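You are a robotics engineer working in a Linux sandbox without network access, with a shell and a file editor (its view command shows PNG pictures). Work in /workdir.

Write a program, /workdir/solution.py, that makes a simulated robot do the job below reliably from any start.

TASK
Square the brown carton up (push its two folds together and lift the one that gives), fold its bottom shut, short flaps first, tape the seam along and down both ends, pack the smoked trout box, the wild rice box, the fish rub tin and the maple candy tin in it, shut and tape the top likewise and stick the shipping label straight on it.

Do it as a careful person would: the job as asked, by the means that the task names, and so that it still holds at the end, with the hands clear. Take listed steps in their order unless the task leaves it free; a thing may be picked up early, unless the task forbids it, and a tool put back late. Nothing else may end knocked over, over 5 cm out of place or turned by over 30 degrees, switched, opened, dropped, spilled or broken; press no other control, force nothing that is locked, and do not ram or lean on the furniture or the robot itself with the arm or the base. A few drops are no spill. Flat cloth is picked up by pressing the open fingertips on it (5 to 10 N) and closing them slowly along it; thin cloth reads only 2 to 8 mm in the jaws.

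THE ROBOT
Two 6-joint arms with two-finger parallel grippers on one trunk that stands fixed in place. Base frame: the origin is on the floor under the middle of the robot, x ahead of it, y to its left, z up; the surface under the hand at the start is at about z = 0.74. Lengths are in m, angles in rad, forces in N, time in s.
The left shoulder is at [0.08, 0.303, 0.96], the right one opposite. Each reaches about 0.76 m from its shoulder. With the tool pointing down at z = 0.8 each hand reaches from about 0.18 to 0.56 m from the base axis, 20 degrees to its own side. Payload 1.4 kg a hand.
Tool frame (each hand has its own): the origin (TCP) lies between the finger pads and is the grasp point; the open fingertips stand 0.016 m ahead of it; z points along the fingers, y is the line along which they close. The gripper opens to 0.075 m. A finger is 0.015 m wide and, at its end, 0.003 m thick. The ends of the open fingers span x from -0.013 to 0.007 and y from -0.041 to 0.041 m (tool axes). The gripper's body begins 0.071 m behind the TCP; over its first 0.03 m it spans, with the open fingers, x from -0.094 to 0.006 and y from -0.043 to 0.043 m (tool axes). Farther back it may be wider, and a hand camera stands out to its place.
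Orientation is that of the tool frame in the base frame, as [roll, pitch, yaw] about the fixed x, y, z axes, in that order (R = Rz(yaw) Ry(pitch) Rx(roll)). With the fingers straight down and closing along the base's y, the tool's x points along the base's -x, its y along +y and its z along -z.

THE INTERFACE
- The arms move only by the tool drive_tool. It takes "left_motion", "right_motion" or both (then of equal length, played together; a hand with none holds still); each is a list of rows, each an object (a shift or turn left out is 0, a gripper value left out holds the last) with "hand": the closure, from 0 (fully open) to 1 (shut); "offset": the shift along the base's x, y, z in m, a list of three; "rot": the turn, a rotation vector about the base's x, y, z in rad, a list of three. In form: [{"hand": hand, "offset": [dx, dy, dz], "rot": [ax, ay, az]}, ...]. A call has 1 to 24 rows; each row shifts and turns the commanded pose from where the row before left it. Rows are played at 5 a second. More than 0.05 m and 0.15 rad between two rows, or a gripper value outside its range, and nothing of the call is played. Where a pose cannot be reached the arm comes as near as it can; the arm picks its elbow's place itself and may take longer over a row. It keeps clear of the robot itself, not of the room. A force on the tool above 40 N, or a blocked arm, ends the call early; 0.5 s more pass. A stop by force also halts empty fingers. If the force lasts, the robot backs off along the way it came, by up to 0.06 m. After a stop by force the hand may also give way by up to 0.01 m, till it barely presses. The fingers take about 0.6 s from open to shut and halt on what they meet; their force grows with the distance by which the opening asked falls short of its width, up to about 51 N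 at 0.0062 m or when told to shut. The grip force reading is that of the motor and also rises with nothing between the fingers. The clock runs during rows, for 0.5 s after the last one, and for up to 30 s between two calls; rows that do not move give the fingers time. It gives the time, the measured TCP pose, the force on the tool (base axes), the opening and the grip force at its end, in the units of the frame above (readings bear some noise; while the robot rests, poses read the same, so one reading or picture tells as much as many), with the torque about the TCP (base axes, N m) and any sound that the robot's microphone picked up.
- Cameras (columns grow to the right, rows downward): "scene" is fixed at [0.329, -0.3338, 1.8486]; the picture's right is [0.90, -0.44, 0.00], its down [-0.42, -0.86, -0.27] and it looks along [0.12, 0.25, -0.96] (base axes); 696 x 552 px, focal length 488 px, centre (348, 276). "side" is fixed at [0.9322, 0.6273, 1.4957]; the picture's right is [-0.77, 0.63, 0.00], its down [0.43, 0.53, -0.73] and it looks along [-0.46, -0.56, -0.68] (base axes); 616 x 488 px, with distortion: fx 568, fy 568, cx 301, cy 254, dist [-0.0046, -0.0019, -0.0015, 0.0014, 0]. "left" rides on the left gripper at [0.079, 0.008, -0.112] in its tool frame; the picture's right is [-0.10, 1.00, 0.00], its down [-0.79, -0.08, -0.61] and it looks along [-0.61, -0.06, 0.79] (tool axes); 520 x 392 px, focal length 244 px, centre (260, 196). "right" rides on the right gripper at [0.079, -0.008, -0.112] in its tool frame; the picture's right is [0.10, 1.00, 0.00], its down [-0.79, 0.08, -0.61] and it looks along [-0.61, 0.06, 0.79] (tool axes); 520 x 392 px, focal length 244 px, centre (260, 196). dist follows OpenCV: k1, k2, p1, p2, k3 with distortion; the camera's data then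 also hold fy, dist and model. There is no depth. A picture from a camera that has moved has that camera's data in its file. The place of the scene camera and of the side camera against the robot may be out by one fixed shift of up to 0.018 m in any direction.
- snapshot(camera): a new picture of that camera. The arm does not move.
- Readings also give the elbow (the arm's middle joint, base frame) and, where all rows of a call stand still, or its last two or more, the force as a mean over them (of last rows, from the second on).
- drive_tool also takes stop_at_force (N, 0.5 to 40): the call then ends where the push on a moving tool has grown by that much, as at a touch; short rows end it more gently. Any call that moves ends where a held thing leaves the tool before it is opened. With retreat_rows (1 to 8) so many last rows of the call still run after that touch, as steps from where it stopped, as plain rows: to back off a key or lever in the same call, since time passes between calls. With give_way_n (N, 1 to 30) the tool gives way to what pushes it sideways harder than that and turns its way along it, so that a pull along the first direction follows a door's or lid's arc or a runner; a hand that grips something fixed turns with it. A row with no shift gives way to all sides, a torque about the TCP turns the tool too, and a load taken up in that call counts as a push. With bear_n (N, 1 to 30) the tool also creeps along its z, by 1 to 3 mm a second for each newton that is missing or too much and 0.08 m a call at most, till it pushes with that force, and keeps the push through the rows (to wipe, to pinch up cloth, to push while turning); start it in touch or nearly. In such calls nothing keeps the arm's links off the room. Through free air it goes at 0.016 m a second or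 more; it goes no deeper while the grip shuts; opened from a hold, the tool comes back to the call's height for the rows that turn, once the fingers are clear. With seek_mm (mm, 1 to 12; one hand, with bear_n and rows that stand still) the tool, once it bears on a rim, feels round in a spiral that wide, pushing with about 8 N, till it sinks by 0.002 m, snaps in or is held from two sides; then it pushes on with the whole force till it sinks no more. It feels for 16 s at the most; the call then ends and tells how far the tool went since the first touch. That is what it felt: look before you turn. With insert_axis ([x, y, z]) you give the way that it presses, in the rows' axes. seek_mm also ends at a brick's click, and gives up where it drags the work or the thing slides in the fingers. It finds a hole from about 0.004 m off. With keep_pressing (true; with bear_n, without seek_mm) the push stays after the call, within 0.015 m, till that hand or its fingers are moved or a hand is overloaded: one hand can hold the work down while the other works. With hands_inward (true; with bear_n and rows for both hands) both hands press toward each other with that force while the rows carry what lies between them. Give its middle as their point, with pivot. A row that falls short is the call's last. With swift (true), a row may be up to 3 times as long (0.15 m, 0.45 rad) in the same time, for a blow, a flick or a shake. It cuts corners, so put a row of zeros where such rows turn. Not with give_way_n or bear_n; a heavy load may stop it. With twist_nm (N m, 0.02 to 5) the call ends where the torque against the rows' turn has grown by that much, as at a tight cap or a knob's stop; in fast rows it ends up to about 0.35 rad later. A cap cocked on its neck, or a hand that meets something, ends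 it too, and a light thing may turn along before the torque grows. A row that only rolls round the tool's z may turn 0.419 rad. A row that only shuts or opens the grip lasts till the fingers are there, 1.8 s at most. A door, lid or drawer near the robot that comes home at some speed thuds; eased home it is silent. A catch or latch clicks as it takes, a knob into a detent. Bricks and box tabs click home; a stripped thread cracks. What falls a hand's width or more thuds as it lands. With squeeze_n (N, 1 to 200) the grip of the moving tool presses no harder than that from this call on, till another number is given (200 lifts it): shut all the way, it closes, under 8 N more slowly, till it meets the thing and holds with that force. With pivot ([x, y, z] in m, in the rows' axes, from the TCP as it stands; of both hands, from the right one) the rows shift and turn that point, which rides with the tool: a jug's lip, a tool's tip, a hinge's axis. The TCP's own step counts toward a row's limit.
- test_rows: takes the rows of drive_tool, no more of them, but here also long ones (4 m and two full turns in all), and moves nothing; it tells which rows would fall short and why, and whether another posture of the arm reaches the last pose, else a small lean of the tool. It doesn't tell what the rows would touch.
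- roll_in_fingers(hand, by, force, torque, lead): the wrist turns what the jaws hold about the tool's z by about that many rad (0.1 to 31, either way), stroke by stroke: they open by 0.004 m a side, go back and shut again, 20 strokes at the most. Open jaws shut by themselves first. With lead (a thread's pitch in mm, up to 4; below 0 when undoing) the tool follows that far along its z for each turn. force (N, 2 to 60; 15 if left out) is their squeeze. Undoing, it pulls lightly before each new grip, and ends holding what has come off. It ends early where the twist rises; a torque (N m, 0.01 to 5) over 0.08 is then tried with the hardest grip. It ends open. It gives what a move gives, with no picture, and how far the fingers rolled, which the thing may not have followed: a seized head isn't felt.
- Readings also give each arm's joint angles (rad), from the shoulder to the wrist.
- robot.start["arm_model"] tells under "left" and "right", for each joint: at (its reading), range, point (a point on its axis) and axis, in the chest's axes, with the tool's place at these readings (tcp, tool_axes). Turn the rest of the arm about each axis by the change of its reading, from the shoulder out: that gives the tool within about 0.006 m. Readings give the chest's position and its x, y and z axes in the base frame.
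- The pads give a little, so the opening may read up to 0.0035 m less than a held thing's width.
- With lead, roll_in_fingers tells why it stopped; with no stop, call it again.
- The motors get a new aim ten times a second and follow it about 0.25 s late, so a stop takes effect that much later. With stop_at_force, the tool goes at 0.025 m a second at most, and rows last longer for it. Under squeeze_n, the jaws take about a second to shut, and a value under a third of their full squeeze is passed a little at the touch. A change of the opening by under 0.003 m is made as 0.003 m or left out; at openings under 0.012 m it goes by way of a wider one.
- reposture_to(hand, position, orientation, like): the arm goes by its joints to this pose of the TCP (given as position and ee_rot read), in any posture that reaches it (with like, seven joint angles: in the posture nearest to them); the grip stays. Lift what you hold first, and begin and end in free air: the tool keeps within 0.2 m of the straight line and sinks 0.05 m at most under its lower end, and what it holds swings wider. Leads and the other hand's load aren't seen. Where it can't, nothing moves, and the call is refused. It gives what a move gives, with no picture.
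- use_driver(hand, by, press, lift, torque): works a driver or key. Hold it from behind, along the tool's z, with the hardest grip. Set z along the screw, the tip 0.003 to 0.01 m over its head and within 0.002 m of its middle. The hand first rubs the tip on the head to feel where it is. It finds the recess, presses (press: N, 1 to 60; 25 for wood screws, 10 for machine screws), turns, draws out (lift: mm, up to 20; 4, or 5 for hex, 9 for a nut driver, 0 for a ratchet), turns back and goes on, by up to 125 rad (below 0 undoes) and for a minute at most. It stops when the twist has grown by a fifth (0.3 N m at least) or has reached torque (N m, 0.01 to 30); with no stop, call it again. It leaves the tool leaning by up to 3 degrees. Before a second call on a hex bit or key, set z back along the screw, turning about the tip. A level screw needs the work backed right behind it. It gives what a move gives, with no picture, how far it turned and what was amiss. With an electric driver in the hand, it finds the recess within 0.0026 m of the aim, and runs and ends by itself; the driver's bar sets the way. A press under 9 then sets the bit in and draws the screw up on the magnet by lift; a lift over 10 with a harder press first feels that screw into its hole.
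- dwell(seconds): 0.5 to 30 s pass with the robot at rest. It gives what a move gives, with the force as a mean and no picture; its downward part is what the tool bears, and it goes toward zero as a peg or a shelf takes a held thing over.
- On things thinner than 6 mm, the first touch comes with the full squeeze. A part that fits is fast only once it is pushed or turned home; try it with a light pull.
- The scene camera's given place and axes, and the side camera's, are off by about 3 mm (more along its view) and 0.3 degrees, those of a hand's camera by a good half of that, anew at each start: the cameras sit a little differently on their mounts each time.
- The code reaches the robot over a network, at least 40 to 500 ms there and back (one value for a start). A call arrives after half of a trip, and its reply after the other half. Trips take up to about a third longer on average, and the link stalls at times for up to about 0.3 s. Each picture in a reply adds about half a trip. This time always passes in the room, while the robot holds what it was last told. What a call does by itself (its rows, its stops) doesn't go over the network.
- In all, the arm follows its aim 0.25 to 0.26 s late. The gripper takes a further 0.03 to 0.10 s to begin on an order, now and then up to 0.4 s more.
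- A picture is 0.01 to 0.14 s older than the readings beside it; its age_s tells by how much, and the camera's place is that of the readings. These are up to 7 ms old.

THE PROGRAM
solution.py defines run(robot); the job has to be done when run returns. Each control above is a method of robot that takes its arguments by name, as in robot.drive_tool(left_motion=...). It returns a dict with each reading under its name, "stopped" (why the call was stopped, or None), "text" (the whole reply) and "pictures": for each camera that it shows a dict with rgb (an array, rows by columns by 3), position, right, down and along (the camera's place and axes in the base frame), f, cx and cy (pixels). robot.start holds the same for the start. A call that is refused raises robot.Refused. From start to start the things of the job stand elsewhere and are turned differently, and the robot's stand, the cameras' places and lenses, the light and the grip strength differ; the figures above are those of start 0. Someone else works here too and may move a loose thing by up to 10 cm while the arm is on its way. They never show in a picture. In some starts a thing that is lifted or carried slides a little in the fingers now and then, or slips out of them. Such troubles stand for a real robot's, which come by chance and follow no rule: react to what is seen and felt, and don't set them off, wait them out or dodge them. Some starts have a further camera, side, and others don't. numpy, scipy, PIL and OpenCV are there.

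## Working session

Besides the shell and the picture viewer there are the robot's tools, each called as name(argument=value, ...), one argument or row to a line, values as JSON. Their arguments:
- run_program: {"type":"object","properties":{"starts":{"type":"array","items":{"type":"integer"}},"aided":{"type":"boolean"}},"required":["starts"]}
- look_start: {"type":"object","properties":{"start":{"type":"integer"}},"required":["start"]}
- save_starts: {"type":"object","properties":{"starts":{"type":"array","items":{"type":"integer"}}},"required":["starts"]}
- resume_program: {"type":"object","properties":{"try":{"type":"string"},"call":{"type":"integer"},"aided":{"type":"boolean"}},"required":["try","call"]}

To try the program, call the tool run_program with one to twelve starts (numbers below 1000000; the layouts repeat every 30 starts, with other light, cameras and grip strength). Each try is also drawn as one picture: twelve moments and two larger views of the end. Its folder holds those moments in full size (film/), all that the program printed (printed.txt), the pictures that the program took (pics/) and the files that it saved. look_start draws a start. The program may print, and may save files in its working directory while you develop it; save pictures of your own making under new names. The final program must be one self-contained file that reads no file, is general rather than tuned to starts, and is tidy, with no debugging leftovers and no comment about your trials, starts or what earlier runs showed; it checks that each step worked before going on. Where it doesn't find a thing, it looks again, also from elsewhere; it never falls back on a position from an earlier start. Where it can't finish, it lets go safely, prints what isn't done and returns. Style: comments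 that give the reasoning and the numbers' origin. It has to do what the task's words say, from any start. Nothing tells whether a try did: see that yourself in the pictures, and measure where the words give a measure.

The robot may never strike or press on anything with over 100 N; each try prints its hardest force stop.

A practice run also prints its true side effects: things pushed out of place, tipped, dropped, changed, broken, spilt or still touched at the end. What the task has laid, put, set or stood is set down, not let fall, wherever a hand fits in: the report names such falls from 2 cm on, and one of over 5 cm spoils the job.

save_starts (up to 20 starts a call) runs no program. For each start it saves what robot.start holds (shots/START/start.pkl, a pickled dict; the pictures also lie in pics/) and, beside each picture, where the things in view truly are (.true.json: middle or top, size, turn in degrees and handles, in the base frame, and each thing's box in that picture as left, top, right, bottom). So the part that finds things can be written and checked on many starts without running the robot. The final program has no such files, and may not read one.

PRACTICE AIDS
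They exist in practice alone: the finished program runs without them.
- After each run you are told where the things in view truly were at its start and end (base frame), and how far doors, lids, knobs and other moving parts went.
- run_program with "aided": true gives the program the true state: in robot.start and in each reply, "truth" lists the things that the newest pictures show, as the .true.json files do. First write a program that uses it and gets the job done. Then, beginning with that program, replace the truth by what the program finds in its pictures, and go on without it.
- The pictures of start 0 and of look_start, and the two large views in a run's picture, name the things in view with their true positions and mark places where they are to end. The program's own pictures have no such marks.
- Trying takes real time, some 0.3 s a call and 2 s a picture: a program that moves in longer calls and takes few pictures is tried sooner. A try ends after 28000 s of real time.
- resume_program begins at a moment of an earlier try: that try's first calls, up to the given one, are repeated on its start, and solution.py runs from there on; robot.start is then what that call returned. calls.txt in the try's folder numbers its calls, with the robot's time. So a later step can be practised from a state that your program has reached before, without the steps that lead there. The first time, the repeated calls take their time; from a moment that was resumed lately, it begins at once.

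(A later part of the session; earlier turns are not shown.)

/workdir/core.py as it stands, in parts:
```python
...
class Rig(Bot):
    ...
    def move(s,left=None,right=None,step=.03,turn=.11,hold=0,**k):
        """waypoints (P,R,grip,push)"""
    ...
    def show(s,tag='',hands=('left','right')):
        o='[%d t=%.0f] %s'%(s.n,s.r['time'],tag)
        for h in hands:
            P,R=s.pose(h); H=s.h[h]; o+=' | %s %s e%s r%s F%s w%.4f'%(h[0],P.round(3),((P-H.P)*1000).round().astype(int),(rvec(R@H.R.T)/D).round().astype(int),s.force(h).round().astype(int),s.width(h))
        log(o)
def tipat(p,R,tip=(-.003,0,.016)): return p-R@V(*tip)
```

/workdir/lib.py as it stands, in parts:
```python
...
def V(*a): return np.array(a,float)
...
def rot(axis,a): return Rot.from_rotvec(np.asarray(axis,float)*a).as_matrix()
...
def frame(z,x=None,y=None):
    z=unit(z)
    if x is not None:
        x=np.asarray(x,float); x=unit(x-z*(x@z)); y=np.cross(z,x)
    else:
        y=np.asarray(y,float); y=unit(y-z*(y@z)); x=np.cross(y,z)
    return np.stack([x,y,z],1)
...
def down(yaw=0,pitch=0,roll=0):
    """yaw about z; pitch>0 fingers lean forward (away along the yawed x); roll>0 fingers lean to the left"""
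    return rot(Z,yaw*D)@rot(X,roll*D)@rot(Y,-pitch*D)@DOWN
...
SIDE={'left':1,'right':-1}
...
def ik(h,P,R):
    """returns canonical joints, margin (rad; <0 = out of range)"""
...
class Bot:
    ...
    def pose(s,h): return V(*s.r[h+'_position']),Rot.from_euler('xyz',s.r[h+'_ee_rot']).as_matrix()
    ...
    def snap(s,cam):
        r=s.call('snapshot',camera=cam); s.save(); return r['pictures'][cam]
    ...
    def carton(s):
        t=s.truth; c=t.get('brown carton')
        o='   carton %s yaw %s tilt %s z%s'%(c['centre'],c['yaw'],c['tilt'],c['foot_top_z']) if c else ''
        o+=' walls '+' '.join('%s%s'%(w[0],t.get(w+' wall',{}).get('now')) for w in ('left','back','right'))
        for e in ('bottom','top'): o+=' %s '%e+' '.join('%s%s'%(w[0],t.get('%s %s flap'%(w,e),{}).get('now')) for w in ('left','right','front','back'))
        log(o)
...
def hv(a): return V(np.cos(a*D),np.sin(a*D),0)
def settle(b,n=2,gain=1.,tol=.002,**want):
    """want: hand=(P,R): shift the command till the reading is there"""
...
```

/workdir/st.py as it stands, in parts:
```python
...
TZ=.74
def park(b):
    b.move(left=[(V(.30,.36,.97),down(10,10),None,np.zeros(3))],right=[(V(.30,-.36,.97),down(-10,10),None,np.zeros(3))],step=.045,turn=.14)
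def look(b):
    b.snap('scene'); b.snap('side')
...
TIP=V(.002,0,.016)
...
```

```bash
cd /workdir; ls runs/019_start0 runs/019_start0/pics runs/019_start0/film; cat runs/019_start0/log.txt | cut -c1-200 | head -30; ls runs/005_start17/pics; cat runs/005_start17/log.txt 2>/dev/null| cut -c1-200 | head; cat runs/005_start17/printed.txt | cut -c1-250 | head -40; ls runs/005_start17
```

```text
runs/019_start0:
calls.txt
film
film.png
log.txt
pics
printed.txt
solution.py
state_001.pkl
state_002.pkl
state_003.pkl
state_004.pkl
state_005.pkl
state_006.pkl
state_007.pkl
state_008.pkl
state_009.pkl
state_010.pkl
state_011.pkl
state_012.pkl
state_013.pkl
state_014.pkl
state_015.pkl
state_016.pkl
state_017.pkl
state_018.pkl
state_019.pkl
state_020.pkl
state_021.pkl
state_022.pkl
state_023.pkl
state_024.pkl
state_025.pkl
state_026.pkl
state_027.pkl
state_028.pkl
state_029.pkl
state_030.pkl
state_031.pkl
state_032.pkl
state_033.pkl
state_034.pkl
state_035.pkl
state_036.pkl
state_037.pkl
state_038.pkl
state_039.pkl
state_040.pkl
state_041.pkl
state_042.pkl
state_043.pkl
state_044.pkl
state_045.pkl
state_046.pkl
state_047.pkl
state_048.pkl
state_049.pkl
state_050.pkl
state_051.pkl
state_052.pkl
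state_053.pkl
state_054.pkl
state_055.pkl
state_056.pkl
state_057.pkl
state_058.pkl
state_059.pkl
state_060.pkl
state_061.pkl
state_062.pkl
state_063.pkl
state_064.pkl
state_065.pkl
state_066.pkl
state_067.pkl
state_068.pkl
state_069.pkl
state_070.pkl
state_071.pkl
state_072.pkl
state_073.pkl
state_074.pkl
state_075.pkl
state_076.pkl
state_077.pkl
state_078.pkl
state_079.pkl

runs/019_start0/film:
00_0s.png
01_9s.png
02_20s.png
03_31s.png
04_42s.png
05_55s.png
06_73s.png
07_85s.png
08_97s.png
09_110s.png
10_123s.png
11_134s.png

runs/019_start0/pics:
000_left.json
000_left.png
000_right.json
000_right.png
000_scene.json
000_scene.png
000_side.json
000_side.png
002_scene.json
002_scene.png
003_side.json
003_side.png
100_side.json
100_side.png
[8 t=13] push | l [0.497 0.207 0.754] e[-5 -1  0] r[0 1 0] F[-1 10  1] w0.0000 | r [ 0.436 -0.171  0.758] e[2 8 2] r[ 1 -1  0] F[-2 -9  0] w0.0000
[17 t=26]  | l [0.497 0.207 0.754] e[-5 -1  0] r[0 1 0] F[0 9 2] w0.0000 | r [ 0.459 -0.148  0.895] e[22 13 21] r[ 3 -6  1] F[ -2 -10   0] w0.0000
TRIAL 30 0 10 False [(1, 2.0), (3, 2.0), (5, 2.0), (8, 2.0), (10, 2.0), (12, 2.0), (15, 2.0), (17, 2.0), (21, 2.0)]
   carton [0.485, 0.093, 0.742] yaw -100.0 tilt 0 z[0.74, 0.743] walls l2.0 b178.0 rNone bottom l0.0 rNone f0.0 b0.0 top l0.0 rNone f0.0 b0.0
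[23 t=37] push | l [0.498 0.211 0.754] e[-5 -2  0] r[0 1 0] F[ 3 11  3] w0.0000 | r [ 0.439 -0.17   0.76 ] e[5 8 5] r[ 2 -1  0] F[-3 -9  1] w0.0000
[32 t=50]  | l [0.498 0.211 0.754] e[-5 -2  0] r[0 1 0] F[ 3 11  2] w0.0000 | r [ 0.466 -0.144  0.904] e[29 15 30] r[ 4 -8  0] F[ -1 -10   0] w0.0000
TRIAL 30 10 10 False [(1, 2.0), (3, 2.0), (5, 2.0), (8, 2.0), (11, 2.0), (13, 2.0), (16, 2.0), (18, 2.0), (23, 2.0)]
   carton [0.491, 0.089, 0.742] yaw -98.0 tilt 0 z[0.74, 0.743] walls l2.0 b178.0 rNone bottom l0.3 rNone f0.0 b0.4 top l0.3 rNone f0.0 b0.4
[38 t=62] push | l [0.5   0.2   0.755] e[-5 -5  0] r[0 0 0] F[ 3  8 -1] w0.0000 | r [ 0.449 -0.178  0.757] e[-1  5  1] r[1 0 0] F[-2 -8  1] w0.0000
[47 t=74]  | l [0.498 0.201 0.755] e[-6 -5 -1] r[0 1 0] F[ 0  8 -1] w0.0000 | r [ 0.475 -0.154  0.897] e[23 11 23] r[ 4 -6  0] F[-1 -8  0] w0.0000
TRIAL 15 10 10 False [(1, 2.0), (3, 2.0), (5, 2.0), (8, 2.0), (10, 2.0), (13, 2.0), (16, 2.0), (18, 2.0), (22, 2.0)]
   carton [0.491, 0.088, 0.742] yaw -98.0 tilt 0 z[0.74, 0.743] walls l2.0 b178.0 rNone bottom l0.3 rNone f0.0 b0.4 top l0.3 rNone f0.0 b0.4
[53 t=88] push | l [0.501 0.207 0.754] e[-3 -1  0] r[-1  0  0] F[ 2 10  3] w0.0000 | r [ 0.452 -0.177  0.76 ] e[2 9 4] r[2 0 1] F[-4 -9  0] w0.0000
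[62 t=101]  | l [0.488 0.165 0.762] e[-17 -43   9] r[-6  2 -4] F[0 0 0] w0.0000 | r [ 0.473 -0.111  0.906] e[21 57 31] r[12 -6  5] F[-1 -2 -3] w0.0000
TRIAL 30 -8 10 True [(1, 2.0), (3, 2.0), (6, 2.0), (1, 2.0), (0, 2.0), (0, 2.0), (0, 2.0), (0, 2.0), (0, 2.0)]
   carton [0.486, 0.048, 0.742] yaw -95.0 tilt 0 z[0.74, 0.744] walls l2.0 b178.0 rNone bottom l0.1 rNone f0.3 b0.2 top l0.4 rNone f-0.0 b0.4
[67 t=115] push | l [0.487 0.164 0.753] e[-6 -5  0] r[ 0  1 -1] F[-1 14  1] w0.0000 | r [ 0.46  -0.216  0.759] e[1 9 4] r[1 0 1] F[ -3 -14   1] w0.0000
[76 t=128]  | l [0.487 0.164 0.753] e[-6 -5  0] r[ 0  1 -1] F[ 0 14  3] w0.0000 | r [ 0.504 -0.18   0.923] e[43 27 49] r[  6 -12   1] F[ -2 -12   2] w0.0000
TRIAL 30 5 16 False [(1, 2.0), (3, 2.0), (6, 2.0), (9, 2.0), (12, 2.0), (15, 2.0), (18, 2.0), (21, 2.0), (26, 2.0)]
   carton [0.486, 0.049, 0.742] yaw -95.0 tilt 0 z[0.74, 0.744] walls l2.0 b178.0 rNone bottom l0.1 rNone f0.3 b0.2 top l0.3 rNone f-0.0 b0.4
000_left.json
000_left.png
000_right.json
000_right.png
000_scene.json
000_scene.png
000_side.json
000_side.png
002_side.json
002_side.png
011_right.json
011_right.png
012_left.json
012_left.png
018_side.json
018_side.png
024_side.json
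024_side.png
028_side.json
028_side.png
[1 t=3]  | l [0.479 0.143 0.777] e[ 4 -1  5] r[ 1 -1  0] F[-1  0  2] w0.0000 | r [ 0.478 -0.294  0.789] e[ 3 -1  6] r[ 0 -1  0] F[2 0 1] w0.0000
[3 t=4]  | l [0.478 0.144 0.766] e[4 0 4] r[ 1 -1  0] F[-2  0  2] w0.0000 | r [ 0.479 -0.291  0.777] e[ 5  1 11] r[ 0 -1  0] F[-2  2  3] w0.0000
[4 t=5]  | l [0.478 0.144 0.762] e[4 0 5] r[ 1 -1  0] F[-1  0  2] w0.0000 | r [ 0.479 -0.289  0.775] e[ 5  3 14] r[ 1 -1  0] F[0 0 4] w0.0000
[5 t=6]  | l [0.478 0.144 0.757] e[3 0 5] r[ 0 -1  0] F[-2  1  2] w0.0000 | r [ 0.481 -0.287  0.771] e[ 7  5 15] r[ 2 -2  1] F[-1  0  5] w0.0000
[6 t=6]  | l [0.477 0.144 0.752] e[3 0 5] r[ 1 -1  0] F[1 0 2] w0.0000 | r [ 0.482 -0.286  0.77 ] e[ 8  6 19] r[ 2 -2  1] F[0 0 6] w0.0000
[7 t=7]  | l [0.474 0.129 0.753] e[0 1 3] r[0 0 0] F[-2  1  1] w0.0000 | r [ 0.482 -0.279  0.765] e[ 8  0 11] r[ 1 -2  0] F[ 2 -1  3] w0.0000
   carton [0.48, 0.002, 0.742] yaw -90.0 tilt 0 z[0.74, 0.743] walls l2.0 b178.0 r2.0 bottom l0.0 r-0.0 f0.0 b0.0 top l0.0 r-0.0 fNone b0.0
[8 t=8]  | l [0.474 0.124 0.753] e[-1  3  3] r[0 0 0] F[-2  1  1] w0.0000 | r [ 0.482 -0.277  0.764] e[ 8 -2 10] r[ 0 -2  0] F[ 2 -2  3] w0.0000
   carton [0.48, 0.004, 0.742] yaw -90.0 tilt 0 z[0.74, 0.744] walls l2.0 b178.0 r2.0 bottom l0.0 r-0.0 f0.0 b0.0 top l0.0 r-0.0 fNone b0.0
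[9 t=9]  | l [0.474 0.124 0.752] e[0 8 2] r[0 0 0] F[-3  3  3] w0.0000 | r [ 0.482 -0.276  0.764] e[ 8 -6 10] r[ 0 -2  0] F[-1 -3  4] w0.0000
   carton [0.48, 0.004, 0.742] yaw -90.0 tilt 0 z[0.74, 0.744] walls l2.0 b178.0 r2.0 bottom l0.0 r-0.0 f0.0 b0.0 top l0.0 r-0.0 fNone b0.0
[12 t=10] 5 | l [0.475 0.124 0.753] e[0 7 3] r[0 0 0] F[-2  3  2] w0.0000 | r [ 0.48  -0.277  0.765] e[ 6 -5 -2] r[ 0 -1  0] F[ 3 -2 -1] w0.0000
   carton [0.481, 0.003, 0.742] yaw -90.0 tilt 0 z[0.74, 0.743] walls l2.0 b178.0 r2.0 bottom l0.0 r-0.0 f0.0 b0.0 top l0.0 r-0.0 fNone b0.0
[13 t=11] 10 | l [0.474 0.123 0.753] e[0 6 3] r[0 0 0] F[-2  2  2] w0.0000 | r [ 0.475 -0.277  0.772] e[ 0 -6 -8] r[-1  0  0] F[ 0 -2 -2] w0.0000
   carton [0.479, 0.002, 0.744] yaw -91.0 tilt 1 z[0.74, 0.748] walls l2.0 b178.0 r2.0 bottom l0.0 r-0.0 f0.0 b0.0 top l0.0 r-0.0 fNone b0.0
[14 t=12] 20 | l [0.475 0.123 0.753] e[0 6 3] r[0 0 0] F[-1  2  2] w0.0000 | r [ 0.472 -0.275  0.795] e[ -2 -10 -11] r[-1  0 -1] F[-1 -3 -3] w0.0000
   carton [0.478, 0.002, 0.75] yaw -92.0 tilt 4 z[0.74, 0.76] walls l2.0 b178.0 r2.0 bottom l0.0 r-0.0 f0.0 b0.0 top l0.0 r-0.0 fNone b0.0
[15 t=14] 30 | l [0.475 0.123 0.753] e[0 7 3] r[0 0 0] F[-2  4  2] w0.0000 | r [ 0.473 -0.27   0.817] e[ -2 -17 -12] r[-3  0 -1] F[-1 -5 -1] w0.0000
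   carton [0.478, 0.003, 0.757] yaw -92.0 tilt 8 z[0.74, 0.773] walls l2.0 b178.0 r2.0 bottom l0.0 r-0.0 f0.0 b0.0 top l0.0 r-0.0 fNone b0.0
[17 t=15] 45 | l [0.476 0.124 0.752] e[1 7 2] r[0 0 0] F[-2  4  4] w0.0000 | r [ 0.478 -0.261  0.848] e[  4 -31 -12] r[-5 -1 -3] F[ 0 -7 -1] w0.0000
   carton [0.481, 0.006, 0.765] yaw -91.0 tilt 12 z[0.74, 0.791] walls l2.0 b178.0 r2.0 bottom l0.0 r-0.0 f0.0 b0.0 top l0.0 r-0.0 fNone b0.0
[18 t=17] 60 | l [0.476 0.126 0.752] e[ 1 10  2] r[0 0 0] F[-2  5  4] w0.0000 | r [ 0.492 -0.247  0.877] e[ 18 -49  -7] r[-8 -3 -5] F[  3 -10   1] w0.0000
   carton [0.485, 0.01, 0.774] yaw -89.0 tilt 17 z[0.74, 0.807] walls l2.0 b178.0 r2.0 bottom l0.0 r-0.0 f0.0 b0.0 top l0.0 r-0.0 fNone b0.0
[19 t=18] 75 | l [0.476 0.128 0.751] e[ 2 12  1] r[1 0 1] F[-2  5  5] w0.0000 | r [ 0.489 -0.186  0.899] e[ 15 -24   0] r[-5 -3 -3] F[-2 -5  1] w0.0000
   carton [0.485, 0.008, 0.742] yaw -89.0 tilt 0 z[0.74, 0.744] walls l60.5 b119.5 r60.5 bottom l0.0 r-0.0 f0.3 b0.0 top l0.0 r-0.0 fNone b0.0
[20 t=20] 90 | l [0.476 0.128 0.751] e[ 2 12  1] r[1 0 1] F[-4  5  5] w0.0000 | r [ 0.49  -0.13   0.919] e[16 -9 15] r[ 0 -4 -2] F[ 1 -4  5] w0.0000
   carton [0.486, 0.008, 0.743] yaw -88.0 tilt 1 z[0.74, 0.745] walls l82.8 b97.3 r82.8 bottom l0.0 r-0.0 f0.3 b0.0 top l0.0 r-0.0 fNone b0.0
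[22 t=21] 100 | l [0.476 0.128 0.751] e[ 2 12  1] r[1 0 1] F[-2  5  4] w0.0000 | r [ 0.488 -0.097  0.921] e[14 -3 19] r[ 1 -4 -1] F[-2 -2  3] w0.0000
   carton [0.486, 0.008, 0.743] yaw -88.0 tilt 1 z[0.74, 0.746] walls l95.2 b84.8 r95.2 bottom l0.0 r-0.0 f0.3 b0.0 top l0.0 r-0.0 fNone b0.0
[23 t=23]  | l [0.474 0.122 0.751] e[0 6 1] r[1 0 0] F[-1  2  1] w0.0000 | r [ 0.475 -0.206  0.908] e[ 1  1 -5] r[0 0 0] F[2 0 0] w0.0000
   carton [0.482, 0.001, 0.742] yaw -90.0 tilt 0 z[0.74, 0.743] walls l31.4 b148.6 r31.4 bottom l0.0 r-0.0 f0.3 b-0.0 top l0.0 r-0.0 fNone b-0.0
   carton [0.482, 0.001, 0.742] yaw -90.0 tilt 0 z[0.74, 0.743] walls l31.4 b148.6 r31.4 bottom l0.0 r-0.0 f0.3 b-0.0 top l0.0 r-0.0 fNone b-0.0
calls.txt
film
film.png
pics
printed.txt
solution.py
state_001.pkl
state_002.pkl
state_003.pkl
state_004.pkl
state_005.pkl
state_006.pkl
state_007.pkl
state_008.pkl
state_009.pkl
state_010.pkl
state_011.pkl
state_012.pkl
state_013.pkl
state_014.pkl
state_015.pkl
state_016.pkl
state_017.pkl
state_018.pkl
state_019.pkl
state_020.pkl
state_021.pkl
state_022.pkl
state_023.pkl
state_024.pkl
```

View /workdir/start0/pics/000_right.png

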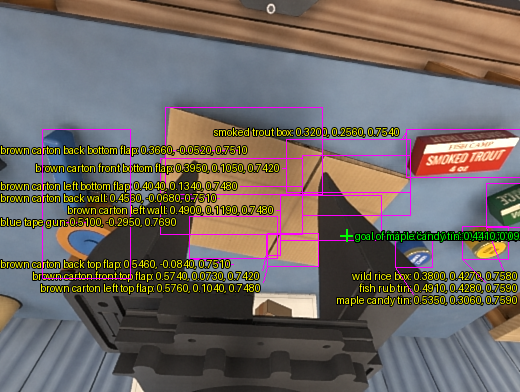

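```bash
cd /workdir; cat > solution.py <<'EOF'
import sys; sys.path.insert(0,'/workdir')
from st import *
def trial(b,lL,yL,lR,pR,yR,zR,zL=0,pL=18):
    c=b.truth['brown carton']; h=c['yaw']+90; H=rot(Z,h*D); a=H@Y; o=V(*c['centre'][:2],TZ)
    RL=H@down(yL,pL,-lL); RR=H@down(yR,pR,lR)
    def L(d,z,F): return (tipat(o+a*(.113+d)+Z*z,RL,TIP),RL,1,F)
    def Rr(d,z,F): return (tipat(o-a*(.273+d)+Z*z,RR,TIP),RR,1,F)
    b.move(left=[L(.012,.02,O)],right=[Rr(.012,.02,O)]); b.settle('left','right')
    fl=-Z*(2 if zL==0 else 0); fr=-Z*(1.5 if zR==0 else 0)
    b.move(left=[L(.012,zL,fl)],right=[Rr(.012,zR,fr)],step=.008)
    if zR: b.settle('right',tol=.001)
    b.move(left=[L(0,zL,fl),L(0,zL,fl-a*6)],right=[Rr(0,zR,fr),Rr(0,zR,fr+a*6)],step=.008)
    z0=[(b.pose(s)[0]+b.pose(s)[1]@TIP)[2]-TZ for s in SIDE]
    out=[]
    for N in (8,12,16,20,24):
        b.move(left=[L(0,zL,fl-a*N)],right=[Rr(0,zR+.022,a*N+Z*(.6+N*.06))],step=.008)
        t=b.truth; out.append((t['brown carton']['tilt'],t['left wall']['now']))
        if out[-1][1]>5: break
    log('TRIAL',(lL,yL,zL),(lR,pR,yR,zR),np.round(np.array(z0)*1000,1),out)
    b.move(left=[L(0,zL,fl-a*3),L(0,zL,fl-a*3),L(0,zL,fl),L(.012,.02,O)],right=[Rr(0,zR+.02,a*3),Rr(0,zR,a*3),Rr(0,zR,O),Rr(.012,.02,O)],step=.015)
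def run(robot):
    b=Rig(robot); park(b); look(b)
    b.move(left=[(V(.48,.22,.88),down(0,18,-20),1)],right=[(V(.43,-.19,.88),down(0,18),1)])
    for z in (0,.002,.004,.006,.008): trial(b,35,0,25,18,0,z)
    for z in (0,.003,.006): trial(b,35,15,25,18,-15,z)
    for z in (0,.003,.006): trial(b,35,15,25,25,15,z)
    for z in (0,.003,.006): trial(b,35,-15,25,25,15,z)
    b.carton(); b.snap('side')
EOF
```

```text
(no output)
```

run_program(
  starts=[0],
  aided=true,
)

```text
start 0: the program ran to its end; ended at 227 s after 143 calls; force stops 0; side effects: none; picture: runs/020_start0/film.png
truly, at the start (base frame, m): brown carton middle [0.484, 0.089, 0.742], turned -100.0 degrees; smoked trout box middle [0.32, 0.256, 0.754], turned 103.0 degrees; brown carton inside top [0.441, 0.097, 0.823], turned -100.0 degrees; wild rice box middle [0.38, 0.427, 0.758], turned 137.0 degrees; fish rub tin middle [0.491, 0.428, 0.759], turned 173.0 degrees; maple candy tin middle [0.535, 0.306, 0.759], turned -6.0 degrees; shipping label middle [0.385, -0.496, 0.815], turned -65.0 degrees; brown carton back bottom flap middle [0.366, -0.052, 0.751], turned to 0.0 degrees (shut 90.0, open 0.0); brown carton back wall middle [0.456, -0.068, 0.751], turned to 178.0 degrees (shut 90.0, open 0.0); brown carton front bottom flap middle [0.395, 0.105, 0.742], turned to 0.0 degrees (shut 90.0, open 0.0); brown carton left bottom flap middle [0.404, 0.134, 0.748], turned to 0.0 degrees (shut 90.0, open 0.0); brown carton left wall middle [0.49, 0.119, 0.748], turned to 2.0 degrees (shut 90.0, open 0.0); brown carton back top flap middle [0.546, -0.084, 0.751], turned to 0.0 degrees (shut 90.0, open 0.0); brown carton front top flap middle [0.574, 0.073, 0.742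], turned to 0.0 degrees (shut 90.0, open 0.0); brown carton left top flap middle [0.576, 0.104, 0.748], turned to 0.0 degrees (shut 90.0, open 0.0); blue tape gun middle [0.51, -0.295, 0.769], turned -8.0 degrees
truly, at the end (base frame, m): brown carton middle [0.417, -0.023, 0.742], turned -81.0 degrees; smoked trout box middle [0.316, 0.255, 0.754], turned 100.0 degrees; brown carton inside top [0.373, -0.03, 0.823], turned -81.0 degrees; wild rice box middle [0.38, 0.427, 0.758], turned 137.0 degrees; fish rub tin middle [0.491, 0.428, 0.759], turned 173.0 degrees; maple candy tin middle [0.535, 0.306, 0.759], turned -6.0 degrees; shipping label middle [0.385, -0.496, 0.815], turned -65.0 degrees; blue tape gun middle [0.523, -0.341, 0.769], turned 4.0 degrees; brown carton right wall middle [0.447, -0.211, 0.745], turned to 2.0 degrees (shut 90.0, open 0.0); brown carton left wall middle [0.413, 0.007, 0.748], turned to 2.0 degrees (shut 90.0, open 0.0); brown carton right bottom flap middle [0.36, -0.225, 0.745], turned to 0.1 degrees (shut 90.0, open 0.0); brown carton back wall middle [0.442, -0.181, 0.751], turned to 178.0 degrees (shut 90.0, open 0.0); brown carton left bottom flap middle [0.326, -0.007, 0.748], turned to 0.0 degrees (shut 90.0, open 0.0); brown carton left top flap middle [0.499, 0.02, 0.748], turned to 0.0 degrees (shut 90.0, open 0.0); brown carton back bottom flap middle [0.352, -0.195, 0.751], turned to 0.0 degrees (shut 90.0, open 0.0); brown carton front bottom flap middle [0.327, -0.037, 0.742], turned to 0.1 degrees (shut 90.0, open 0.0)
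truly, parts that move: brown carton back bottom flap turns from 90 (shut) to 0 (open) degrees: 0 at the start, 0 to 0 on the way, 0 at the end; brown carton back wall turns from 90 (shut) to 0 (open) degrees: 178 at the start, 167.2 to 178 on the way, 178 at the end; brown carton front bottom flap turns from 90 (shut) to 0 (open) degrees: 0 at the start, 0 to 0.1 on the way, 0.1 at the end; brown carton left bottom flap turns from 90 (shut) to 0 (open) degrees: 0 at the start, 0 to 0 on the way, 0 at the end; brown carton left wall turns from 90 (shut) to 0 (open) degrees: 2 at the start, 2 to 12.8 on the way, 2 at the end; brown carton back top flap turns from 90 (shut) to 0 (open) degrees: 0 at the start, 0 to 0 on the way, 0 at the end; brown carton front top flap turns from 90 (shut) to 0 (open) degrees: 0 at the start, 0 to 0.1 on the way, 0.1 at the end; brown carton left top flap turns from 90 (shut) to 0 (open) degrees: 0 at the start, 0 to 0 on the way, 0 at the end
```

```bash
cd /workdir; ./last
```

```text
/workdir/runs/020_start0
TRIAL (35, 0, 0) (25, 18, 0, 0) [0.1 1.1] [(4, 2.0), (4, 2.0), (4, 2.0), (4, 2.0), (5, 2.0)]
TRIAL (35, 0, 0) (25, 18, 0, 0.002) [0.6 5.1] [(3, 2.0), (4, 2.0), (0, 11.7)]
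TRIAL (35, 0, 0) (25, 18, 0, 0.004) [0.4 7.9] [(3, 2.0), (3, 3.7), (0, 11.8)]
TRIAL (35, 0, 0) (25, 18, 0, 0.006) [0.8 9.2] [(0, 2.0), (0, 2.0), (0, 2.0), (0, 2.0), (0, 2.0)]
TRIAL (35, 0, 0) (25, 18, 0, 0.008) [ 3.6 18.5] [(0, 2.0), (0, 2.0), (0, 2.0), (0, 2.0), (0, 2.0)]
TRIAL (35, 15, 0) (25, 18, -15, 0) [-2.2  0.5] [(4, 2.0), (4, 2.0), (5, 2.0), (1, 12.8)]
TRIAL (35, 15, 0) (25, 18, -15, 0.003) [-1.8  6.7] [(0, 9.6)]
TRIAL (35, 15, 0) (25, 18, -15, 0.006) [-1.8  7.3] [(0, 10.1)]
TRIAL (35, 15, 0) (25, 25, 15, 0) [-1.1  3.4] [(0, 10.5)]
TRIAL (35, 15, 0) (25, 25, 15, 0.003) [-0.8  6.5] [(0, 2.0), (2, 2.0), (0, 2.0), (0, 2.0), (0, 2.0)]
TRIAL (35, 15, 0) (25, 25, 15, 0.006) [-1.3  7.2] [(1, 2.3), (3, 2.8), (4, 3.9), (0, 2.0), (0, 2.0)]
TRIAL (35, -15, 0) (25, 25, 15, 0) [1.3 7.5] [(0, 2.0), (0, 2.0), (0, 2.0), (0, 2.0), (0, 2.0)]
TRIAL (35, -15, 0) (25, 25, 15, 0.003) [1.  4.7] [(0, 2.9), (0, 3.0), (0, 3.1), (0, 3.2), (0, 3.5)]
TRIAL (35, -15, 0) (25, 25, 15, 0.006) [2.9 1.3] [(1, 6.7)]
   carton [0.417, -0.023, 0.742] yaw -81.0 tilt 0 z[0.74, 0.743] walls l2.0 b178.0 rNone
```

```bash
cd /workdir
cat > lay.py <<'EOF'
import pickle,numpy as np,cv2
T=pickle.load(open('truth0.pkl','rb'))
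S=260
def px(p): return (int((.7-p[1])*S),int((1.0-p[0])*S))
def rect(c,sx,sy,yaw):
    a=np.radians(yaw); R=np.array([[np.cos(a),-np.sin(a)],[np.sin(a),np.cos(a)]])
    return [np.array(c[:2])+R@np.array(v)*1 for v in ((sx/2,sy/2),(-sx/2,sy/2),(-sx/2,-sy/2),(sx/2,-sy/2))]
out=[]
for s in range(30):
    im=np.full((int(.9*S),int(1.5*S),3),255,np.uint8); t={k['name']:k for k in (T[s] if isinstance(T[s],list) else T[s].values())}
    for x in (.2,.4,.6,.8): cv2.line(im,px((x,.7)),px((x,-.8)),(225,225,225))
    for y in (-.6,-.3,0,.3,.6): cv2.line(im,px((0,y)),px((1,y)),(225,225,225))
    def poly(p,c): cv2.fillPoly(im,[np.array([px(q) for q in p])],c)
    for n,k in t.items():
        if n=='brown carton':
            a=np.radians(k['yaw']); u=np.array([np.cos(a),np.sin(a)]); poly(rect(np.array(k['centre'][:2])+.08*u,.38,.26,k['yaw']),(110,160,200)); cv2.circle(im,px(k['centre']),2,(0,0,0),-1)
        elif 'box' in n and 'size' in k: poly(rect(k['centre'],*k['size'][:2],k['yaw']),(0,0,200) if 'trout' in n else (0,130,0))
        elif 'tin' in n and 'size' in k: cv2.circle(im,px(k['centre']),int(.0265*S),(0,200,230) if 'fish' in n else (200,0,0),-1)
        elif 'label' in n: poly(rect(k['centre'],*k['size'][:2],k['yaw']),(90,90,90))
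        elif 'gun' in n:
            a=np.radians(k['yaw']); R=np.array([[np.cos(a),-np.sin(a)],[np.sin(a),np.cos(a)]]); h=np.array(k['handles'][0][:2])
            poly(rect(h,.13,.024,k['yaw']),(200,100,0)); cv2.circle(im,px(h+R@[.121,.019]),int(.055*S),(0,120,240),-1); cv2.line(im,px(h+R@[.121,0]),px(h+R@[.226,-.04]),(0,0,0),6)
    cv2.putText(im,str(s),(3,15),0,.5,(0,0,0),1); cv2.rectangle(im,(0,0),im.shape[1::-1],(0,0,0)); out.append(im)
cv2.imwrite('v/m.png',np.vstack([np.hstack(out[i:i+5]) for i in range(0,30,5)]))
EOF
python3 lay.py; cat search.py | head -60
```

```text
from lib import *
import itertools
ROLLER=V(.226,-.040,0)
def gunR(m,th):
    xg=-(np.cos(th)*m+np.sin(th)*Z); yg=np.cos(th)*Z-np.sin(th)*m
    return np.stack([xg,yg,np.cross(xg,yg)],1)
def tool(roller,G,Rt,s): return roller+G@(V(s,0,0)-ROLLER),G@Rt
def clear(P,R):
    pts=np.array([[.079,0,-.112],[-.094,.045,-.08],[-.094,-.045,-.08],[0,.045,-.08],[0,-.045,-.08],[-.044,0,-.17],[0,0,0]])@R.T+P
    if pts[:,2].min()<.77: return False
    if ((pts[:,0]<.15)&(pts[:,2]<.95)&(pts[:,2]>.8)).any(): return False
    return True
res=[]
for flip,phi,s in itertools.product((0,180),(-45,-20,0,20,40,60),(.03,)):
    Rt=down(flip,phi)
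    best=[]
    for psi in range(0,360,15):
        m=V(np.cos(psi*D),np.sin(psi*D),0)
        for cx,cy in itertools.product((.34,.40,.46,.52),(-.1,-.03,.04,.11)):
            out=[]
            for top in (.845,.925):
                c=V(cx,cy,top)
                keys=[(c-m*.122-Z*.04,(100,110,125)),(c-m*.11+Z*.012,(85,70)),(c+Z*.012,(85,70,50,30)),(c+m*.11+Z*.012,(50,30,10)),(c+m*.122-Z*.04,(5,-10))]
                ms=[]
                for p,ths in keys:
                    b=-1
                    for th in ths:
                        P,R=tool(p,gunR(m,th*D),Rt,s)
                        if clear(P,R): b=max(b,ik('right',P,R)[1])
                    ms.append(b)
                    if b<-.5: break
                out.append((min(ms),np.round(ms,2).tolist()))
            best.append((round(min(o[0] for o in out),2),psi,cx,cy,out[0][1],out[1][1]))
    best.sort(reverse=True); print(flip,phi,s); [print('    ',b) for b in best[:2]]
```

View /workdir/v/m.png

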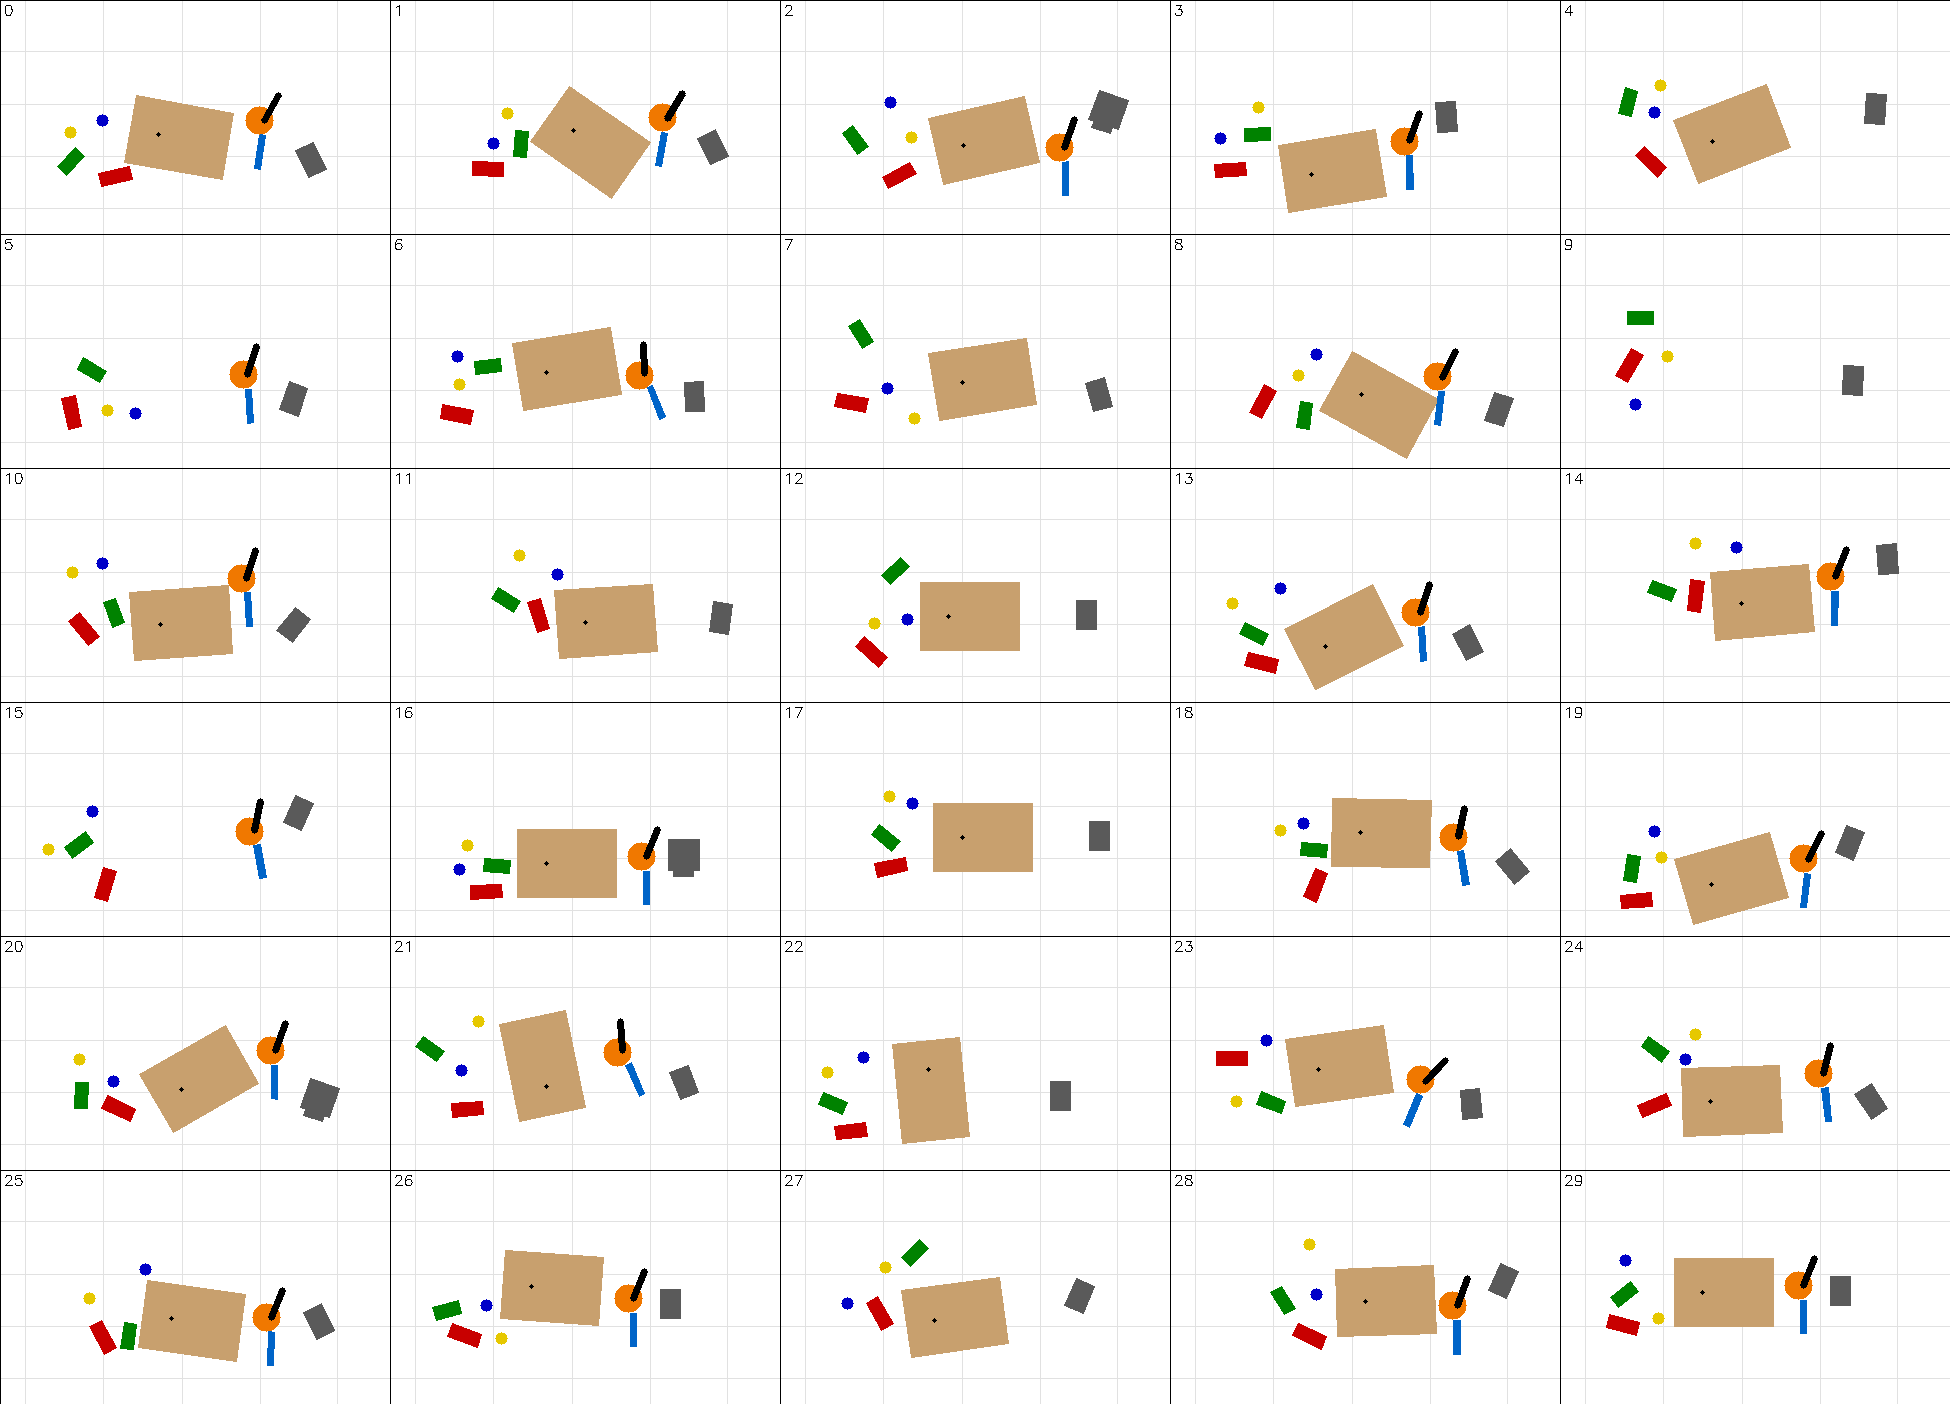

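```bash
cd /workdir; cat > st.py <<'EOF'
from core import *
TZ=.74
O=np.zeros(3)
TIP=V(.002,0,.016)
def park(b):
    b.move(left=[(V(.30,.36,.97),down(10,10),None,O)],right=[(V(.30,-.36,.97),down(-10,10),None,O)],step=.045,turn=.14)
def look(b):
    b.snap('scene'); b.snap('side')
def cpose(b):
    c=b.truth['brown carton']; return V(*c['centre'][:2],TZ),c['yaw']+90
def square(b,o,h):
    H=rot(Z,h*D); a=H@Y
    RL=H@down(15,18,-35); RR=H@down(15,25,25)
    def L(d,z,F): return (tipat(o+a*(.113+d)+Z*z,RL,TIP),RL,1,F)
    def Rr(phi,r,F,dz=0): return (tipat(o-a*(.11+r*np.cos(phi*D))+Z*(r*np.sin(phi*D)+dz),RR,TIP),RR,1,F)
    b.move(left=[L(.012,.10,O),L(.012,.02,O)],right=[Rr(0,.175,O,.10),Rr(0,.175,O,.02)]); b.settle('left','right')
    fl=-Z*2
    b.move(left=[L(.012,0,fl),L(0,0,fl),L(0,0,fl-a*6)],right=[Rr(0,.175,-Z*1.5),Rr(0,.163,-Z*1.5),Rr(0,.163,a*6-Z*1.5)],step=.008); b.show('push')
    for phi,r,N in ((7,.163,10),(9,.163,15),(20,.163,9),(40,.161,7)):
        b.move(left=[L(0,0,fl-a*N)],right=[Rr(phi,r,a*N+Z*(.6+.06*N))],step=.01); b.show(phi); b.carton()
    for phi,r,N in ((60,.155,5),(80,.15,3.5),(100,.148,3)):
        b.move(left=[L(0,0,fl-a*N)],right=[Rr(phi,r,a*N+Z*.5)],step=.012); b.show(phi); b.carton()
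    b.move(right=[Rr(106,.150,a*3-Z*3)],step=.01)
    b.move(left=[L(.012,0,O),L(.06,.06,O),L(.14,.18,O)]); b.show(); b.carton()
    for phi in (120,133):
        b.move(right=[Rr(phi,.155,a*2.5-Z*4)],step=.012); b.show(phi); b.carton()
    b.move(right=[Rr(phi,.155,a*2.5-Z*4)],hold=3)
    b.move(right=[Rr(120,.158,a*1.5-Z*2),Rr(105,.16,a*1-Z),Rr(90,.16,O),Rr(75,.162,O),Rr(60,.2,O),Rr(60,.24,O)],step=.015); b.show(); b.carton()
def pinchR(h,e,a,flip):
    return rot(Z,h*D)@rot(Y,e*D)@frame(hv(a),y=flip*Z)
def standpath(o,h,goal,hg,a,flip,yo=-.03):
    """list of (P,R)"""
    def at(E,hh,rho,e,back=0):
        H=rot(Z,hh*D); R=pinchR(hh,e,a,flip)
        return (E+H@(rot(Y,rho*D)@V(-.181,yo,.162)+rot(Y,e*D)@V(-.055,0,0))-back*R[:,2],R)
    E0=o+hv(h)*.131; E1=goal-hv(hg)*.08-yo*hv(hg+90)*.5
    pre=[at(E0,h,0,28,.06),at(E0,h,0,28)]
    path=[at(E0+(E1-E0)*f+Z*z,h+(hg-h)*f,rho,e) for f,rho,e,z in ((.1,12,40,0),(.25,25,52,0),(.45,40,66,0),(.7,55,78,.002),(1,68,85,.008),(1,68,85,0),(1,76,85,-.001),(1,84,86,-.001),(1,90,87,-.001))]
    post=[at(E1,hg,90,87,.06)]
    return pre,path,post
EOF
python3 - <<'EOF'
import sys; sys.path.insert(0,'/workdir')
from st import *
for hand,s in SIDE.items():
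  for a in (15,30,45):
    for flip in (1,-1):
      for ox in (.40,.46):
        pre,path,post=standpath(V(ox,.05,TZ),0,V(.42,.0,TZ),0,-s*a,flip)
        if hand=='right' or ox==.4: print(hand,a,flip,ox,np.round([ik(hand,*p)[1] for p in pre+path+post],2))
EOF
```

```text
left 15 1 0.4 [ 0.6   0.63  0.92  0.9   0.5   0.06 -0.36 -0.33 -0.42 -0.53 -0.62 -0.79]
left 15 -1 0.4 [-0.22 -0.06 -0.11 -0.13 -0.11 -0.1  -0.11 -0.11 -0.07 -0.03 -0.06 -0.4 ]
left 30 1 0.4 [ 0.33  0.41  0.7   1.05  0.77  0.43  0.25  0.3   0.24 -0.16 -0.33 -0.44]
left 30 -1 0.4 [ 0.06  0.11  0.03 -0.01 -0.03 -0.04 -0.07 -0.07 -0.03 -0.    0.02  0.08]
left 45 1 0.4 [0.12 0.25 0.53 0.87 1.02 0.73 0.61 0.64 0.62 0.52 0.38 0.26]
left 45 -1 0.4 [-0.    0.16  0.1   0.04 -0.01 -0.04 -0.08 -0.08 -0.05 -0.02  0.    0.11]
right 15 1 0.4 [-0.28 -0.12 -0.17 -0.17 -0.13 -0.08 -0.04 -0.04 -0.01  0.02  0.04 -0.33]
right 15 1 0.46 [-0.07  0.02 -0.06 -0.09 -0.08 -0.05 -0.04 -0.04 -0.01  0.02  0.04 -0.33]
right 15 -1 0.4 [ 0.59  0.69  0.92  0.88  0.49  0.1  -0.16 -0.05 -0.3  -0.41 -0.5  -0.68]
right 15 -1 0.46 [ 0.72  0.81  1.01  0.89  0.45 -0.01 -0.16 -0.05 -0.3  -0.41 -0.5  -0.68]
right 30 1 0.4 [ 0.    0.06 -0.02 -0.06 -0.05 -0.02  0.    0.    0.03  0.06  0.08  0.15]
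right 30 1 0.46 [ 0.12  0.14  0.05  0.01 -0.01 -0.    0.    0.    0.03  0.06  0.08  0.15]
right 30 -1 0.4 [ 0.47  0.56  0.81  1.12  0.77  0.44  0.28  0.32  0.29  0.19 -0.12 -0.37]
right 30 -1 0.46 [ 0.51  0.65  0.91  1.12  0.74  0.4   0.28  0.32  0.29  0.19 -0.12 -0.37]
right 45 1 0.4 [ 0.08  0.14  0.05 -0.   -0.03 -0.02  0.    0.    0.03  0.06  0.08  0.19]
right 45 1 0.46 [0.21 0.19 0.11 0.05 0.01 0.   0.   0.   0.03 0.06 0.08 0.19]
right 45 -1 0.4 [0.23 0.38 0.62 0.92 1.03 0.73 0.59 0.62 0.6  0.56 0.48 0.29]
right 45 -1 0.46 [0.32 0.5  0.74 1.04 1.   0.69 0.59 0.62 0.6  0.56 0.48 0.29]
```

```bash
cd /workdir; cat >> st.py <<'EOF'
def tube(b):
    t=b.truth; c=t['brown carton']
    log('   tube',c['centre'],c['yaw'],c['tilt'],'walls',t['left wall']['now'],'ax',t['left wall']['axis'],' B',[t.get(w+' bottom flap',{}).get('now') for w in ('left','right','front','back')],' T',[t.get(w+' top flap',{}).get('now') for w in ('left','right','front','back')])
def standup(b,o,h,goal,hg):
    pre,path,post=standpath(o,h,goal,hg,45,-1)
    P,R=pre[0]
    b.move(right=[(b.h['right'].P+Z*.06,None,0),(P+V(0,-.03,.09),R,0),pre[0]]); b.settle('right')
    b.move(right=[pre[1]],step=.015); b.show('at flap'); tube(b); b.snap('side')
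    b.move(right=[(None,None,1)]); b.show('pinch'); tube(b)
    for i,p in enumerate(path):
        b.move(right=[p],step=.02,turn=.08); b.show(i,['right']); tube(b)
        if i in (2,4): b.snap('side')
    b.move(right=[(None,None,.5)]); b.move(right=post); tube(b)
EOF
cat > solution.py <<'EOF'
import sys; sys.path.insert(0,'/workdir')
from st import *
def run(robot):
    b=Rig(robot); park(b); look(b)
    square(b,*cpose(b))
    b.move(left=[(V(.30,.36,.97),down(10,10))]); look(b)
    standup(b,*cpose(b),V(.43,.02,TZ),0)
    park(b); look(b); tube(b)
EOF
```

```text
(no output)
```

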